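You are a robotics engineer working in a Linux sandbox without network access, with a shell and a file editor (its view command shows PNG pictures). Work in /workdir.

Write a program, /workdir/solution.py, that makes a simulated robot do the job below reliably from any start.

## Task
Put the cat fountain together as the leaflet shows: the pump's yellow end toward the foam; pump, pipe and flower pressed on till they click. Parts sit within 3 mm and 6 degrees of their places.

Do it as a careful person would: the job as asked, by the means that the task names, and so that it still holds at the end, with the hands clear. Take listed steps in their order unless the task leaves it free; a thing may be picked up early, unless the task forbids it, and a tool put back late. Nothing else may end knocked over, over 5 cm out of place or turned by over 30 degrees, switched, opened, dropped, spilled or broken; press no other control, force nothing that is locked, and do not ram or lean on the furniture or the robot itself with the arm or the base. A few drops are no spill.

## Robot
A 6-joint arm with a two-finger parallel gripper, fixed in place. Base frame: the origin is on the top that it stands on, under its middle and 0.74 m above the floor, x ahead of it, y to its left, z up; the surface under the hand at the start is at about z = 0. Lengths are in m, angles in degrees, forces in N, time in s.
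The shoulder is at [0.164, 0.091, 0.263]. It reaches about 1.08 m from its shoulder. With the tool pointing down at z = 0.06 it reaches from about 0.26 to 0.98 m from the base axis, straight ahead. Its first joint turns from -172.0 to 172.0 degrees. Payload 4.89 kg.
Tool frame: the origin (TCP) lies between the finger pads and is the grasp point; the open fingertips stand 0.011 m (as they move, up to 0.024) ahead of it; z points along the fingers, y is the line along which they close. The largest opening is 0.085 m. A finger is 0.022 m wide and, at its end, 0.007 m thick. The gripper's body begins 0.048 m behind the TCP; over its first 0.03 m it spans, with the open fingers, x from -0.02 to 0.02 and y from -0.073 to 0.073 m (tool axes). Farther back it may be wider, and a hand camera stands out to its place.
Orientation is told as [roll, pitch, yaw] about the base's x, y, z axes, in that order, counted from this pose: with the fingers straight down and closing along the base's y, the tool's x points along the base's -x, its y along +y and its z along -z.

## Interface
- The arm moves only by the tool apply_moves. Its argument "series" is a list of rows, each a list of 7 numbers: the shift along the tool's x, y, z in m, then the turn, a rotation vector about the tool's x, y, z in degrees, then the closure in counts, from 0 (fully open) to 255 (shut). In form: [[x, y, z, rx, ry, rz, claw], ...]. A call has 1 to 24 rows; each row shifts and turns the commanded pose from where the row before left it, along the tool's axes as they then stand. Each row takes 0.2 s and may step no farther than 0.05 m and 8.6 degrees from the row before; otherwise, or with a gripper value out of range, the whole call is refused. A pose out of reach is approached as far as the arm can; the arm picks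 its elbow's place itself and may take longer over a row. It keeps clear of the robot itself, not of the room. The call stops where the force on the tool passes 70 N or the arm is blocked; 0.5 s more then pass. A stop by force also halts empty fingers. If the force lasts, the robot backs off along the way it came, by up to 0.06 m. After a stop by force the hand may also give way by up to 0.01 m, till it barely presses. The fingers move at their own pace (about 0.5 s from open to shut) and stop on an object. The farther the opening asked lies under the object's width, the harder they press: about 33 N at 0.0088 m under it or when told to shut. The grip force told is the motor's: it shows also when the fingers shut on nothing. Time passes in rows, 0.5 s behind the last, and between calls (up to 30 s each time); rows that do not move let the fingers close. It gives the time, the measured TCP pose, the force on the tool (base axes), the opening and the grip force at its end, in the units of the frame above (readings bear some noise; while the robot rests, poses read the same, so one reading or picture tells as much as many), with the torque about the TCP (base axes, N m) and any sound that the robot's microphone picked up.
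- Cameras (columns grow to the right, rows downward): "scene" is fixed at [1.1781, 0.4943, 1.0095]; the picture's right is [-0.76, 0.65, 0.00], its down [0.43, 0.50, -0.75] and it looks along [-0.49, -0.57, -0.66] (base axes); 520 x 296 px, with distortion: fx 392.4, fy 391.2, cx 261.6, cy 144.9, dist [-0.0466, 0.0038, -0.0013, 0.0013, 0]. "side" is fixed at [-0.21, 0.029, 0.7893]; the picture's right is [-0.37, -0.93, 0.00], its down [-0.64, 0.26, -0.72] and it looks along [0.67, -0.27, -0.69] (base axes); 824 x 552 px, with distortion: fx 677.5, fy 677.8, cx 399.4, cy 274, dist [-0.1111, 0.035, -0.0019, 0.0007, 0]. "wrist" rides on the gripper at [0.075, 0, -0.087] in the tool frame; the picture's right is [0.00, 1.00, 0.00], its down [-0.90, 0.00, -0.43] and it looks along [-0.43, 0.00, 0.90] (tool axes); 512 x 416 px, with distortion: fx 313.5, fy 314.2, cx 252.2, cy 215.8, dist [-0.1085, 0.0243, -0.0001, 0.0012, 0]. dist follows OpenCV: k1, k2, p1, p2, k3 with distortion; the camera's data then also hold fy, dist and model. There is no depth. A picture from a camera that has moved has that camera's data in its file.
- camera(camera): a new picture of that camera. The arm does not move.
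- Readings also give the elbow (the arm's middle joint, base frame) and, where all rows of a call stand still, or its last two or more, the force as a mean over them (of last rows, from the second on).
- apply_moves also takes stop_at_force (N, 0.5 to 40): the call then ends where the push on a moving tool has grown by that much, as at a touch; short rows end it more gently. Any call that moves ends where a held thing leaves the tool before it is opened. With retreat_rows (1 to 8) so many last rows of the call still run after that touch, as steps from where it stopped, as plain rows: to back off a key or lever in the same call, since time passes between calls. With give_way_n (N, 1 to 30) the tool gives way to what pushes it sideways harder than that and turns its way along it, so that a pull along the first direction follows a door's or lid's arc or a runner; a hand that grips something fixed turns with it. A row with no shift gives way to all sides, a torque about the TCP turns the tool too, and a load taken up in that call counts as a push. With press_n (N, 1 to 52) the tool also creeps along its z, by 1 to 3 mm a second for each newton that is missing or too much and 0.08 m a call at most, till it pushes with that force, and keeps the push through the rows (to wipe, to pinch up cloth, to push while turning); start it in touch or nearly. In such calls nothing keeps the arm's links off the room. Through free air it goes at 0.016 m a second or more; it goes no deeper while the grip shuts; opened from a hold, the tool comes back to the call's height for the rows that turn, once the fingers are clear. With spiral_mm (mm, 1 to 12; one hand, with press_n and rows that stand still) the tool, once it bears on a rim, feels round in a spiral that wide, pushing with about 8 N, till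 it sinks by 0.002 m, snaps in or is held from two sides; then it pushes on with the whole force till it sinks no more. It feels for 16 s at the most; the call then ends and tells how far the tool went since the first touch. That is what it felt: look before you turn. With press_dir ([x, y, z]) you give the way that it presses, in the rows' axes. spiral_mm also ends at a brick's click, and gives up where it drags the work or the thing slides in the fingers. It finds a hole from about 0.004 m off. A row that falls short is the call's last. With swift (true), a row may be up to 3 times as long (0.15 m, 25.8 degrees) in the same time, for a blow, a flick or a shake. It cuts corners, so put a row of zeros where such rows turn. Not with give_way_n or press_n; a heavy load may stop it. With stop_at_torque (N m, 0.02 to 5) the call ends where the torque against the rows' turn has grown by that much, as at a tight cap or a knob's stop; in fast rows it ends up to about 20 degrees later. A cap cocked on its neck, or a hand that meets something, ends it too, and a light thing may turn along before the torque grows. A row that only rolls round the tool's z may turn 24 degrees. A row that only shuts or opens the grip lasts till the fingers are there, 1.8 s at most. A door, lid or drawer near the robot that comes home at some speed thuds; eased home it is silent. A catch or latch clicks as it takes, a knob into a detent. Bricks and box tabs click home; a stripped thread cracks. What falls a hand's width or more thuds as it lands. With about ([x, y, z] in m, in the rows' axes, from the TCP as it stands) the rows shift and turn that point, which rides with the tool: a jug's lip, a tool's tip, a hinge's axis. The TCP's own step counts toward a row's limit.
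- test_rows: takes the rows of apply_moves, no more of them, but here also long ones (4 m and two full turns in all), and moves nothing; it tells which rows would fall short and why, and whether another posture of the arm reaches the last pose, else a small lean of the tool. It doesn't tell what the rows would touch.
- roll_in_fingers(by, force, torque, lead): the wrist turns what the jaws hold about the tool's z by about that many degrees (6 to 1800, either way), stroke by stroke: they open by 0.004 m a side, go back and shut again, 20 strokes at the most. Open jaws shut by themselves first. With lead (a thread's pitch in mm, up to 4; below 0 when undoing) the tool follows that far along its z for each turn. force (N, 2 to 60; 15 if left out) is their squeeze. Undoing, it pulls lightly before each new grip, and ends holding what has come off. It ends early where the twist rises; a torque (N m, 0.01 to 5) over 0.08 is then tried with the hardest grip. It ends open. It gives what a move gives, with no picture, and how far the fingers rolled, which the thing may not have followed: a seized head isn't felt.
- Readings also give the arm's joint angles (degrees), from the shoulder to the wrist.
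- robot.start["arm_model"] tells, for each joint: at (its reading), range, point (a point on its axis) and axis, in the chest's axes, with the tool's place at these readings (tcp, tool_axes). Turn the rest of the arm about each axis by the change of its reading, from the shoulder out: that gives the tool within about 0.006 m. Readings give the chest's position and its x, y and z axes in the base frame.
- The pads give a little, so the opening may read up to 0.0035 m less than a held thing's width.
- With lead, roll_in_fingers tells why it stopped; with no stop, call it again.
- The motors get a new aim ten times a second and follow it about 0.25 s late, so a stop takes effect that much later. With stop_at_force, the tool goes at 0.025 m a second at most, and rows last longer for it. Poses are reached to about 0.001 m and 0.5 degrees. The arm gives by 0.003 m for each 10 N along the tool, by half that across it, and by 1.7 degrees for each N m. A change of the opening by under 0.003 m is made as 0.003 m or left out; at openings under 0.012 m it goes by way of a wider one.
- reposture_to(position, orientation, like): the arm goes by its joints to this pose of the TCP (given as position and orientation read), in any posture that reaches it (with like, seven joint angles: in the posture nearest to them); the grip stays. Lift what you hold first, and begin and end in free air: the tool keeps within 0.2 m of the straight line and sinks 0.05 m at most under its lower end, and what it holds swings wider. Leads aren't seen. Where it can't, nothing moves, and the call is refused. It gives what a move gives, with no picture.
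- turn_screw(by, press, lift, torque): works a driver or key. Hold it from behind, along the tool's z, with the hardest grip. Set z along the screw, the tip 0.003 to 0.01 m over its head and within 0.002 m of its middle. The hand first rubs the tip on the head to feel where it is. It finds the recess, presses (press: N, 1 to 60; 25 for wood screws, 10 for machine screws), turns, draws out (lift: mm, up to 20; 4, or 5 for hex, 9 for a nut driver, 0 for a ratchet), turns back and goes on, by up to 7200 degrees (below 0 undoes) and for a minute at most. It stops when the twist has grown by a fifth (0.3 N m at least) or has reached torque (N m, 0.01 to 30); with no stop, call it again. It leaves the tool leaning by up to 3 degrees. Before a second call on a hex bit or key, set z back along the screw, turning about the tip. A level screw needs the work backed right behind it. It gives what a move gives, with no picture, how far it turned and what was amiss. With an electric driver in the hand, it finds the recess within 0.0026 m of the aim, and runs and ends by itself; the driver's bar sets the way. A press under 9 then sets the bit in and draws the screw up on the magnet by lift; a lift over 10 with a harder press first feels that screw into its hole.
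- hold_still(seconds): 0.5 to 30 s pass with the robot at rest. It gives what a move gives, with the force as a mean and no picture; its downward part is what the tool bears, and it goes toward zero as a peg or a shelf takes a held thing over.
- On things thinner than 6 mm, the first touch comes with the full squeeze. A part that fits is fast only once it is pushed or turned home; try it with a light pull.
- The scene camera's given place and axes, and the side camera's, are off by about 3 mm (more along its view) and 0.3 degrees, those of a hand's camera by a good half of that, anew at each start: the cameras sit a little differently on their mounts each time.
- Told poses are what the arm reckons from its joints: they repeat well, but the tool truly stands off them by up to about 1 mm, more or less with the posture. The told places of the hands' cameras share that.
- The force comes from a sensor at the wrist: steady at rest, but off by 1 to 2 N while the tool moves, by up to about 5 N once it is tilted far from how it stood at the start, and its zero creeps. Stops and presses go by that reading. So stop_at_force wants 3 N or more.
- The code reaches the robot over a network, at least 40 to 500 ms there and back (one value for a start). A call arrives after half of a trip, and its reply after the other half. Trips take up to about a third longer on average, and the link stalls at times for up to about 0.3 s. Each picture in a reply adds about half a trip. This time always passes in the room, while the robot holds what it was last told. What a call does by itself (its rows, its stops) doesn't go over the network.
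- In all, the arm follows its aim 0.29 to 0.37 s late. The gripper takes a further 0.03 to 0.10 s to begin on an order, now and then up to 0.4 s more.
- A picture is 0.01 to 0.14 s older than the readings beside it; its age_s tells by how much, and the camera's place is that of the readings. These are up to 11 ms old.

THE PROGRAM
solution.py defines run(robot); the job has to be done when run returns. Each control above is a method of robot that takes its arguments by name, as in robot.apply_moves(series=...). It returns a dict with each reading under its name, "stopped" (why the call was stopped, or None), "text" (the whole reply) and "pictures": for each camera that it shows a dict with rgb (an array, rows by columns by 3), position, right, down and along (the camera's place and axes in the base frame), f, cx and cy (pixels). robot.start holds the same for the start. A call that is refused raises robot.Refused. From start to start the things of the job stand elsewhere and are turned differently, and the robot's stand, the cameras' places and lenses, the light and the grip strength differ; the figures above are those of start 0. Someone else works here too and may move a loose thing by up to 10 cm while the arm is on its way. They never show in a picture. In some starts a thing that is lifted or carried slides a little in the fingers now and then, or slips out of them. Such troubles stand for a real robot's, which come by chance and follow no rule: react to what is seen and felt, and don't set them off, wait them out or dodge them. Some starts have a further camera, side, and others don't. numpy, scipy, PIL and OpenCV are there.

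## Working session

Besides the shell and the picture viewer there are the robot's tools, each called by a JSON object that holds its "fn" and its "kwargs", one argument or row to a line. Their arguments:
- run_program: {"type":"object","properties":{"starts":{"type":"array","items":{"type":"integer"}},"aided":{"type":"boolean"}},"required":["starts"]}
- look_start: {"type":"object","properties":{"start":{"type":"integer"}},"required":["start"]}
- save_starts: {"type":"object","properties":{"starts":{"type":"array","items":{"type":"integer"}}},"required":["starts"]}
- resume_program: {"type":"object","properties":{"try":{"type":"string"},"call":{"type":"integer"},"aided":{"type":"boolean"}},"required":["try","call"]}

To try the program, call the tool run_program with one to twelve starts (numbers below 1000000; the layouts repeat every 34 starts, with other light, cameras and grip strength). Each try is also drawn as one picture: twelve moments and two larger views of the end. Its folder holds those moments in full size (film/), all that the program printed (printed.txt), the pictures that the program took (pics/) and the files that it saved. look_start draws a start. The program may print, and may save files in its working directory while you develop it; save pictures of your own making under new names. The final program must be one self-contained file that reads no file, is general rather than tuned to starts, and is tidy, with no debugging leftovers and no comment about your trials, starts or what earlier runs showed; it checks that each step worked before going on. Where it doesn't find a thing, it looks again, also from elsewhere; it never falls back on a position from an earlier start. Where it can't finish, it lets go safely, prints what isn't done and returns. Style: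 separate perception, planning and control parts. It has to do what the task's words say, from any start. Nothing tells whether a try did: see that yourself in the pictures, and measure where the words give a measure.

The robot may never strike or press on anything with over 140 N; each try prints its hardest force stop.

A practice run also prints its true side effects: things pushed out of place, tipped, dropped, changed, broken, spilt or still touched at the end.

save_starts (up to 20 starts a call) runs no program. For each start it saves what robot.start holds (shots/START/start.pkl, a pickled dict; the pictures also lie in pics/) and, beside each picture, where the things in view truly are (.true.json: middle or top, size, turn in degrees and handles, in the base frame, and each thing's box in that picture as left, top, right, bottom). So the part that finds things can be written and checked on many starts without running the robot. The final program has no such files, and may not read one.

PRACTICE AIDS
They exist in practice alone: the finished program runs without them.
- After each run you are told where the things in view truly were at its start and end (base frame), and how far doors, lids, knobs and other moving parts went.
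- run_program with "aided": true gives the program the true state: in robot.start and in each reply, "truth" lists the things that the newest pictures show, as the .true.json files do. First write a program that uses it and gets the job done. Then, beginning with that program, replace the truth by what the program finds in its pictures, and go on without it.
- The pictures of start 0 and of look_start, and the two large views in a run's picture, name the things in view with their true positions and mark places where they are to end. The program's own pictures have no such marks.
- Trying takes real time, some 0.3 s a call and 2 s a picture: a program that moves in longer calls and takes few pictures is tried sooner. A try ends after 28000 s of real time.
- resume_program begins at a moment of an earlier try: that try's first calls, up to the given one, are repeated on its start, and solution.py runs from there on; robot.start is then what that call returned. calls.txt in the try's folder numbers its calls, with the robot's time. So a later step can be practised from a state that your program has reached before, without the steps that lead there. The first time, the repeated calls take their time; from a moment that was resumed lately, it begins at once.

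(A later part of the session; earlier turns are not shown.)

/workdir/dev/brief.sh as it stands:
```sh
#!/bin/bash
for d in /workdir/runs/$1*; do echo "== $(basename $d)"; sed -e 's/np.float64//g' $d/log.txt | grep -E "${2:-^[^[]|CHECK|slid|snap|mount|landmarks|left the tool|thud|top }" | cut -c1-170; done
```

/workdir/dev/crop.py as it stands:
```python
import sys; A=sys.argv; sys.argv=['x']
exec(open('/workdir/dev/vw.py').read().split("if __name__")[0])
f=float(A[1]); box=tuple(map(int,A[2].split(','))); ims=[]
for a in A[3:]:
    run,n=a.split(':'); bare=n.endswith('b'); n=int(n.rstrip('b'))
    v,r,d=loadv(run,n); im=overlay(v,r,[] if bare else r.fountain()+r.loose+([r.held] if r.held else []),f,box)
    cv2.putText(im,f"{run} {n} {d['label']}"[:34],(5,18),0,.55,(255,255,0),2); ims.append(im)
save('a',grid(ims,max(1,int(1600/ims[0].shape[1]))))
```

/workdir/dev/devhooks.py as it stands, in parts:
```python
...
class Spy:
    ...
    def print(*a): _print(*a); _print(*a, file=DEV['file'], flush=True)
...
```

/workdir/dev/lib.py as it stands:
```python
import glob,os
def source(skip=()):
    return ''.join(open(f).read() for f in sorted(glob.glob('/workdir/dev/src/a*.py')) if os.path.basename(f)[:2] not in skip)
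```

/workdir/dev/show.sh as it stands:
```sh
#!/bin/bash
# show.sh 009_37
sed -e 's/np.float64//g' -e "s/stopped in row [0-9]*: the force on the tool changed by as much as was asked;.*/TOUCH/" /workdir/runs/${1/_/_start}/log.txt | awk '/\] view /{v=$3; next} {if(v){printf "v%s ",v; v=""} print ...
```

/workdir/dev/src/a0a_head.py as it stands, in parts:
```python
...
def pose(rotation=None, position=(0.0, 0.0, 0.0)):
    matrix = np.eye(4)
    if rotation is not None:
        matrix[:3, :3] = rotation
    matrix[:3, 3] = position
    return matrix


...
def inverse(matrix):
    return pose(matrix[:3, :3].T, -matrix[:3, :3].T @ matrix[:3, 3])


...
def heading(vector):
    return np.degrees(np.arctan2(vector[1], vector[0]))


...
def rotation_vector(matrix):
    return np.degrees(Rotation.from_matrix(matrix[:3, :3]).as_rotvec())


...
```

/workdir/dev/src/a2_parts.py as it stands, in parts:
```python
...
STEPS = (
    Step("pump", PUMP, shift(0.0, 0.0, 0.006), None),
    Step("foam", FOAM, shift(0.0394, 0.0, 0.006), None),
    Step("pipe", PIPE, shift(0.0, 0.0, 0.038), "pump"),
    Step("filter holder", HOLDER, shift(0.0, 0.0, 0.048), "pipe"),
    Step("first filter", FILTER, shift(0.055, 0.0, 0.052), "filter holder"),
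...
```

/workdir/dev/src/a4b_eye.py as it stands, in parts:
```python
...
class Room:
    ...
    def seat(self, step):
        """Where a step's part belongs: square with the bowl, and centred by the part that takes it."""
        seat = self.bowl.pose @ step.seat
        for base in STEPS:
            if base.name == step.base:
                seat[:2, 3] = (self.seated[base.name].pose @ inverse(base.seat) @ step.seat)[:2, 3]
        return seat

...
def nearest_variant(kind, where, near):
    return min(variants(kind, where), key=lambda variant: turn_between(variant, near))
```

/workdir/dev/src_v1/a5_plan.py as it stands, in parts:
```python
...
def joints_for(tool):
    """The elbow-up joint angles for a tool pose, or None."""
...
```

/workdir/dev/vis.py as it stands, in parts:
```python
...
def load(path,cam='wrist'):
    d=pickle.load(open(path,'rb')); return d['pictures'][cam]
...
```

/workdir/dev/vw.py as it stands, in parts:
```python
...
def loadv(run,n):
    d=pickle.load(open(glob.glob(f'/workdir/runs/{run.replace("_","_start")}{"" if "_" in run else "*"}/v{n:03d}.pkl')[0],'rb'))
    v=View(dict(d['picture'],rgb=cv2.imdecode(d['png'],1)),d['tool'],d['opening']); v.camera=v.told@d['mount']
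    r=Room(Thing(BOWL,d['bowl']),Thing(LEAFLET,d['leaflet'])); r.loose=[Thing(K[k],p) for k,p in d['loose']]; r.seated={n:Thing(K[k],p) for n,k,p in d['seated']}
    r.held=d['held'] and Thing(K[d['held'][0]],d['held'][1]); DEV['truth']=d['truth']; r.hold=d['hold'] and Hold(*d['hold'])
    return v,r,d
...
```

```bash
cd /workdir/dev && ./show.sh 012_42 | cut -c1-210
```

```text
[412]    > taken
v1 [413] held holder fast [ 0.136 -0.2   -0.042] [-0.051 -0.026 -0.014] [0.758 0.758 0.758]
[413] fountain [-0.346 -0.27  -0.012  0.018] 0.69 168 0.8,-1.0,-0
[416] OFFSET (0, 0) rest [ 0.3 -0.4 -1.5] [0.06 0.03 0.03] variant 0.0 toolx [ 0.008  1.    -0.002]
[421]    > TOUCH
[421]   at [0.158 0.42  1.071] [-0.141 -0.357 -0.316] f [0.121 0.852 0.3  ] t [-0.103  0.025 -0.05 ] where [ -84.272 -344.171]
[422]   at [0.146 0.299 0.871] [ 0.16  -0.259 -0.317] f [-0.095  0.401  1.7  ] t [-0.136  0.132 -0.05 ] where [-77.723 -80.099]
[423]   at [0.146 0.363 0.671] [ 0.26  -0.259 -0.317] f [0.075 0.94  4.8  ] t [-0.091 -0.194  0.14 ] where [ 40.353 -18.96 ]
v2 [423]   true [-0.437 -1.345 63.   ] -181.0 0 [0.44, -0.139, 0.035] [0.44, -0.139, 0.076] 0
v3 [427] held holder fast [ 0.101 -0.238  0.088] [ 0.067 -0.685 -0.059] [0.769 0.771 0.771]
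[427] fountain [0.358 0.02  0.006 0.026] 0.73 168 1.0,-0.7,-0
[429] OFFSET (0, 0) rest [-0.2  0.  -1. ] [ 0.   -0.06 -0.01] variant 0.0 toolx [0.008 1.    0.007]
[434]    > TOUCH
[434]   at [0.321 0.426 0.443] [-0.298 -0.138 -0.278] f [0.671 0.01  0.3  ] t [0.003 0.103 0.01 ] where [-343.048    9.778]
[436]   at [0.275 0.515 0.443] [-0.298 -0.138 -0.278] f [0.263 0.362 2.4  ] t [ 0.057 -0.196  0.08 ] where [81.646 23.584]
[437]   at [0.278 0.291 0.343] [-0.298 -0.138 -0.278] f [0.753 0.503 4.7  ] t [ 0.064  0.225 -0.15 ] where [-47.784  13.56 ]
v4 [437]   true [ 0.  0. 63.] -181.0 0 [0.44, -0.139, 0.035] [0.44, -0.139, 0.076] 0
v5 [440] held holder fast [ 0.135  0.009 -0.225] [ 0.019 -0.639 -0.04 ] [0.758 0.761 0.761]
[440] fountain [ 0.182  0.151 -0.     0.019] 0.73 167 0.9,-0.5,-0
[443] OFFSET (0, 1) rest [-0.3  0.4 -1. ] [-0.05 -0.05 -0.01] variant 0.0 toolx [0.008 1.    0.007]
[447]    > TOUCH
[447]   at [ 0.259 -0.149 20.856] [-0.553 -0.184 -0.296] f [ 0.06  -4.024 -0.3  ] t [-0.044 -0.045  0.01 ] where [ 151.284 -146.825]
[448]   at [-0.053 -0.198 19.856] [-0.553 -0.184 -0.296] f [ 0.007 -3.489  0.7  ] t [-0.102 -0.042 -0.01 ] where [  59.69  -146.065]
[450]   at [-0.053 -0.198 19.856] [-0.553 -0.184 -0.296] f [-0.127 -3.446  0.6  ] t [-0.102 -0.064 -0.01 ] where [ 106.902 -169.852]
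[451]   at [-0.1   -0.11  18.956] [-0.553 -0.184 -0.296] f [ 0.188 -3.62   0.6  ] t [-0.08  -0.019  0.   ] where [  31.817 -133.703]
v6 [451]   true [ 0.  0. 81.] -181.0 4 [0.44, -0.139, 0.035] [0.44, -0.139, 0.076] 0
v7 [454] held holder fast [-0.077 -0.069 -0.213] [ 0.075  2.094 -0.02 ] [0.669 0.726 0.732]
[454] fountain [-0.418 -0.132 -0.031  0.007] 0.66 166 0.9,-0.9,-0
[457] OFFSET (0, -1) rest [-0.1  0.2 -1.2] [-0.02 -0.02  0.  ] variant 0.0 toolx [ 0.008  0.999 -0.035]
[459]    > TOUCH
[459]   at [-0.026  0.302 51.554] [ 0.081  0.068 -0.29 ] f [-0.174 -0.316  0.3  ] t [ 0.04  -0.013 -0.02 ] where [ 42.637 134.841]
[460]   at [ 0.016  0.436 51.654] [ 0.081  0.068 -0.29 ] f [ 0.003 -0.224  0.3  ] t [ 0.036 -0.004  0.   ] where [ 13.057 119.474]
[462]   at [-0.165  0.568 51.154] [ 0.081  0.068 -0.29 ] f [-0.391 -0.766  0.3  ] t [ 0.099 -0.039  0.01 ] where [129.066 329.996]
[463]   at [-0.072  0.39  49.554] [ 0.081  0.068 -0.29 ] f [-0.085 -0.27   0.2  ] t [0.045 0.001 0.   ] where [ -2.31  149.053]
v8 [463]   true [ -0.437  -1.345 112.   ] -181.0 5 [0.44, -0.139, 0.035] [0.44, -0.139, 0.076] 0
v9 [465] held holder slidfree [-0.854 -0.027 -0.515] [-0.139  6.617 -0.038] [0.357 0.699 0.746]
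[466] fountain [ 0.324 -0.065  0.099  0.   ] 0.46 168 1.1,-0.7,-0
[469] OFFSET (0, 2) rest [ 0.1  0.1 -1.3] [ 0.    0.01 -0.01] variant 0.0 toolx [ 0.001  0.993 -0.115]
[470]    > TOUCH
[470]   at [ 0.129  0.298 56.699] [0.004 0.053 0.102] f [-0.006  0.447 -0.1  ] t [-0.054  0.017  0.02 ] where [ -57.159 -179.69 ]
[472]   at [ 0.129  0.298 56.299] [0.004 0.053 0.102] f [-0.138  0.266  0.   ] t [-0.044 -0.023  0.02 ] where [  76.581 -148.031]
[473]   at [-0.14   0.383 55.499] [0.004 0.053 0.102] f [-0.279  0.756 -0.4  ] t [-0.116 -0.037  0.02 ] where [ 124.583 -385.906]
[474]   at [-0.183  0.249 54.699] [0.004 0.053 0.102] f [-0.23   0.444  0.4  ] t [-0.04  -0.032  0.02 ] where [ 79.641 -99.536]
v10 [474]   true [ -0.454   0.891 117.   ] -180.0 1 [0.44, -0.139, 0.035] [0.44, -0.139, 0.076] 0
v11 [476] held holder fast [ 0.001 -0.234  0.139] [ 0.086 -1.215 -0.015] [0.733 0.738 0.74 ]
[476] fountain [-0.095  0.089 -0.062 -0.007] 0.51 171 1.0,-0.7,-0
[479] OFFSET (0, -2) rest [-0.4  0.3 -0.9] [-0.04 -0.05 -0.01] variant 0.0 toolx [-0.     0.995 -0.096]
[481]    > TOUCH
[481]   at [ 0.385  0.034 56.234] [-0.111 -0.158  0.214] f [-0.493  0.082  1.4  ] t [ 0.001 -0.067  0.01 ] where [47.91   0.711]
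[482]   at [ 0.385  0.034 56.234] [-0.111 -0.158  0.214] f [-0.227  0.22   1.7  ] t [ 0.001 -0.045  0.   ] where [26.304  0.391]
[483]   at [ 0.296 -0.012 56.134] [-0.111 -0.158  0.214] f [-0.049  0.312  4.2  ] t [ 0.085 -0.035  0.   ] where [ 8.217 20.355]
v12 [483]   true [  0.471  -3.127 119.   ] -180.0 3 [0.44, -0.139, 0.035] [0.44, -0.139, 0.076] 0
v13 [486] held holder fast [-0.116  0.111 -0.055] [0.045 1.048 0.01 ] [0.734 0.737 0.738]
[486] fountain [ 0.029  0.029  0.007 -0.018] 0.53 170 0.9,-0.7,-0
[488] OFFSET (1, 0) rest [-0.1  0.1 -0.9] [ 0.02 -0.02 -0.04] variant 0.0 toolx [-0.     0.991 -0.132]
[494]    > TOUCH
[494]   at [ 0.065 -0.055  0.684] [ 0.052 -0.101  0.166] f [-0.092  0.178 -0.2  ] t [-0.05   0.031  0.03 ] where [-101.925 -165.496]
[495]   at [ 0.065 -0.055  0.684] [ 0.052 -0.101  0.166] f [-0.092  0.178  0.2  ] t [-0.058  0.004  0.04 ] where [ -12.053 -193.991]
[496]   at [ 0.023 -0.19   0.584] [ 0.052 -0.101  0.166] f [0.085 0.27  4.4  ] t [-0.042  0.102  0.13 ] where [-23.24   -9.491]
v14 [496]   true [ 0.454 -0.891 63.   ] -180.0 0 [0.44, -0.139, 0.035] [0.44, -0.139, 0.076] 0
v15 [500] held holder fast [-0.021 -0.243 -0.085] [0.099 0.463 0.139] [0.716 0.717 0.717]
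[500] fountain [ 0.064  0.     0.033 -0.013] 0.53 172 1.0,-0.6,-0
[502] OFFSET (-1, 0) rest [-0.1  0.5 -1.2] [-0.08  0.   -0.04] variant 0.0 toolx [ 0.     0.992 -0.124]
[504]    > TOUCH
[504]   at [-0.045 -0.264 54.798] [-0.033  0.054 -0.004] f [-0.628  0.125  2.6  ] t [ 0.038 -0.183  0.04 ] where [70.321 14.756]
v16 [504]   true [ -0.437  -1.345 117.   ] -180.0 1 [0.44, -0.139, 0.035] [0.44, -0.139, 0.076] 0
v17 [506] held holder fast [-0.256 -0.128  0.146] [0.064 0.472 0.13 ] [0.713 0.715 0.715]
[506] fountain [ 0.021 -0.015 -0.028 -0.003] 0.51 171 1.0,-0.6,-0
[509] OFFSET (2, 0) rest [-0.3 -0.2 -1.2] [ 0.02 -0.04  0.  ] variant 0.0 toolx [-0.     0.992 -0.124]
[511]    > TOUCH
[511]   at [ 0.09   0.414 56.566] [-0.024  0.019  0.031] f [0.664 0.457 0.8  ] t [-0.077  0.061 -0.01 ] where [-76.865 -96.167]
[512]   at [ 0.09   0.414 56.566] [-0.024  0.019  0.031] f [0.533 0.276 1.2  ] t [-0.028  0.053 -0.01 ] where [-44.39  -23.012]
[513]   at [-0.015  0.279 56.467] [-0.024  0.118  0.018] f [0.707 0.592 3.9  ] t [-0.046  0.089 -0.02 ] where [-22.764 -11.801]
v18 [513]   true [  2.236   0.017 119.   ] -180.0 1 [0.44, -0.139, 0.035] [0.44, -0.139, 0.076] 0
v19 [516] held holder fast [-0.174 -0.217 -0.177] [0.083 0.493 0.146] [0.71  0.712 0.712]
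[516] fountain [-0.153 -0.096 -0.001 -0.006] 0.52 171 1.0,-0.8,-0
[518] OFFSET (-2, 0) rest [ 0.1  0.2 -0.7] [-0.02  0.02 -0.01] variant 0.0 toolx [-0.     0.992 -0.124]
[520]    > TOUCH
[520]   at [ 0.048 -0.398 56.79 ] [-0.003  0.037  0.017] f [-0.756 -0.279  0.8  ] t [ 0.011 -0.107  0.02 ] where [133.986  13.144]
[521]   at [ 0.048 -0.398 56.79 ] [-0.003  0.037  0.017] f [-0.266 -0.138  0.8  ] t [-0.004 -0.058  0.02 ] where [72.746 -4.525]
[522]   at [ 0.094 -0.549 56.795] [-0.103  0.037  0.017] f [-0.401 -0.095  3.8  ] t [ 0.015 -0.116  0.02 ] where [30.544  3.978]
v20 [522]   true [ -1.782  -0.908 119.   ] -180.0 0 [0.44, -0.139, 0.035] [0.44, -0.139, 0.076] 0
```

```bash
cd /workdir/dev && cat > t_yaw.py <<'EOF'
import sys; A=sys.argv; sys.argv=['x']
exec(open('/workdir/dev/vw.py').read().split("if __name__")[0])
for n in range(1,21):
    v,r,d=loadv('012_42',n); step=[s for s in STEPS if s.kind is r.held.kind][0]
    e=inverse(nearest_variant(step.kind,r.seat(step),r.held.pose))@r.held.pose
    print(n,d['label'][:12],e[:3,3]*1e3,rotation_vector(e),'toolyaw %.2f bowl %.2f'%(heading(v.tool[:2,0]),heading(r.bowl.pose[:2,0])), joints_for(v.tool))
EOF
python3 t_yaw.py; ./brief.sh 0 "touch (pump|pipe|flower|filter|foam)" 2>/dev/null | awk '/^==/{r=$2;next}{print r,$0}' | sed -e 's/\[ */[/g' | awk '{k=$4; z=$7; gsub(/\]/,"",z); a[k]=a[k] " " (r!=$1?"|":"") z; r=$1; last[k]=$1} END{for(k in a) print k, a[k]}'; python3 - <<'EOF'
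import json,glob
T=json.load(open(glob.glob('/workdir/shots/*/pics/*scene.true.json')[0]))
T=T['things'] if isinstance(T,dict) else T
for t in T: print({k:t[k] for k in t if k in('name','size','centre','yaw')})
EOF
```

```text
1 check_hold<c [ 0.24 -0.33 72.13] [-0.11 -0.41 -0.34] toolyaw 152.10 bowl 62.58 [-39.64   2.34 135.2  137.58  89.69 -11.74]
2 experiment<_ [0.15 0.36 0.67] [ 0.26 -0.26 -0.32] toolyaw 152.10 bowl 62.57 [-39.49  14.02 138.5  152.21  89.96 -11.59]
3 check_hold<c [ 0.77  0.3  72.27] [ 0.36 -0.26 -0.32] toolyaw 152.10 bowl 62.57 [-39.38   2.54 134.8  136.93  89.98 -11.48]
4 experiment<_ [0.28 0.29 0.34] [-0.3  -0.14 -0.28] toolyaw 152.10 bowl 62.58 [-39.4   14.06 138.46 152.1   89.98 -11.5 ]
5 check_hold<c [-0.64  0.89 71.64] [ 0.1  -0.04  0.22] toolyaw 152.60 bowl 62.58 [-39.42   2.65 134.65 136.52  90.17 -12.02]
6 experiment<_ [-0.1   0.89 18.96] [-0.55 -0.18 -0.3 ] toolyaw 152.10 bowl 62.58 [-39.53  10.68 138.12 148.69  89.92 -11.63]
7 check_hold<c [-0.09  0.62 71.76] [-0.35  0.31  0.21] toolyaw 152.60 bowl 62.58 [-39.14   2.56 135.01 137.35  90.45 -11.74]
8 experiment<_ [-0.07 -0.61 49.55] [ 0.08  0.07 -0.29] toolyaw 152.10 bowl 62.55 [-39.66   5.31 137.93 145.22  89.69 -11.76]
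9 check_hold<c [ 0.02 -0.34 72.35] [0.08 0.07 0.21] toolyaw 152.60 bowl 62.55 [-39.67   1.77 136.58 140.32  89.67 -12.26]
10 experiment<_ [-0.18  2.25 54.7 ] [0.   0.05 0.1 ] toolyaw 152.60 bowl 62.65 [-40.34   3.07 141.63 151.2   88.82 -12.86]
11 check_hold<c [ 0.33  0.38 71.8 ] [0.   0.05 0.1 ] toolyaw 152.60 bowl 62.65 [-40.19   0.43 140.29 147.22  88.83 -12.71]
12 experiment<_ [ 0.3  -2.01 56.13] [-0.11 -0.16  0.21] toolyaw 152.60 bowl 62.58 [-40.15   3.52 140.12 149.    88.79 -12.69]
13 check_hold<c [-0.12  0.27 71.73] [-0.11 -0.16 -0.29] toolyaw 152.10 bowl 62.58 [-40.26   0.64 139.48 145.5   88.82 -12.3 ]
14 experiment<_ [ 1.02 -0.19  0.58] [ 0.05 -0.1   0.17] toolyaw 152.60 bowl 62.59 [-40.41  13.95 144.38 165.77  88.39 -12.9 ]
15 check_hold<c [ 0.31 -0.56 71.58] [ 0.05 -0.1   0.17] toolyaw 152.60 bowl 62.59 [-40.51   0.31 140.97 148.71  88.38 -13.  ]
16 experiment<_ [-1.04 -0.26 54.8 ] [-0.03  0.05 -0.  ] toolyaw 152.60 bowl 62.62 [-40.51   3.27 141.67 151.91  88.59 -13.01]
17 check_hold<c [-0.11  0.33 72.3 ] [-0.03  0.05 -0.  ] toolyaw 152.60 bowl 62.62 [-40.38   0.2  140.67 147.83  88.6  -12.88]
18 experiment<_ [ 1.98  0.28 56.47] [-0.02  0.12  0.02] toolyaw 152.60 bowl 62.60 [-39.99   2.91 141.61 151.51  88.75 -12.49]
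19 check_hold<c [-0.23 -0.11 71.37] [-0.02  0.02  0.03] toolyaw 152.60 bowl 62.60 [-40.41   0.35 140.68 148.    88.6  -12.91]
20 experiment<_ [-1.91 -0.55 56.79] [-0.1   0.04  0.02] toolyaw 152.60 bowl 62.60 [-40.68   2.92 141.63 151.61  88.54 -13.18]
flower  1.82 2.17 1.89 0.22 2.07 3.22 3.02
pipe  2.33 1.7 2.07 2.04 1.7 2.24 1.68 6.84 2.15 2.06
pump  |6.65 6.16 6.98 6.67 0.36 |6.12 0.82 |3.73 1.33 |2.4 |6.8 0.8 |0.87 |0.86 |7.03 6.73 6.92 5.92 1.03 |1.15 |7.42 0.82 |0.08
filter  0.2 0.12 0.4 0.18 -0.16 0.07 0.15 0.44 -0.38 -0.43 -0.48 -0.3 0.01 1.29 0.54 0.27 0.12 2.23 0.32 0.39 0.58 0.52
foam  8.21 6.51 5.55 4.9 3.08 6.98 7.82 5.55 3.72 8.16 6.17 5.52 -1.32 -0.8 9.01 8.73 7.53 9.2 8.92 8.22 7.74 6.84 5.92 5.17 2.59 9.39 2.54 3.32 9.29 -0.16 2.33 0.2 -0.31 1.39 -0.15 6.26 -0.33 -0.28 -0.2
{'name': 'fountain bowl', 'centre': [0.519, -0.172, 0.035], 'size': [0.2, 0.15, 0.07], 'yaw': -86.0}
{'name': 'foam strainer', 'centre': [0.937, -0.117, 0.014], 'size': [0.018, 0.036, 0.028], 'yaw': 71.0}
{'name': 'filter holder', 'centre': [0.277, -0.268, 0.015], 'size': [0.188, 0.138, 0.03], 'yaw': 171.0}
{'name': 'carbon filter', 'centre': [0.378, -0.43, 0.008], 'size': [0.042, 0.1, 0.016], 'yaw': 172.0}
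{'name': 'carbon filter', 'centre': [0.549, -0.396, 0.008], 'size': [0.042, 0.1, 0.016], 'yaw': 116.0}
{'name': 'drinking dish', 'centre': [0.722, -0.39, 0.017], 'size': [0.2, 0.15, 0.034], 'yaw': 86.0}
{'name': 'fountain pump', 'centre': [0.834, -0.216, 0.02], 'size': [0.048, 0.036, 0.04], 'yaw': -132.0}
{'name': 'riser pipe', 'centre': [0.291, -0.082, 0.011], 'size': [0.024, 0.024, 0.075], 'yaw': 55.0}
{'name': 'flower spout', 'centre': [0.229, -0.48, 0.014], 'size': [0.054, 0.054, 0.028], 'yaw': -79.0}
{'name': 'leaflet', 'centre': [0.514, -0.624, 0.133], 'size': [0.42, 0.193, 0.265], 'yaw': 178.0}
```

```bash
cd /workdir/dev && python3 crop.py 1.0 0,0,512,416 011_44:30 011_44:31b 011_44:32 011_44:64 011_44:65 011_44:66
```

```text
(no output)
```

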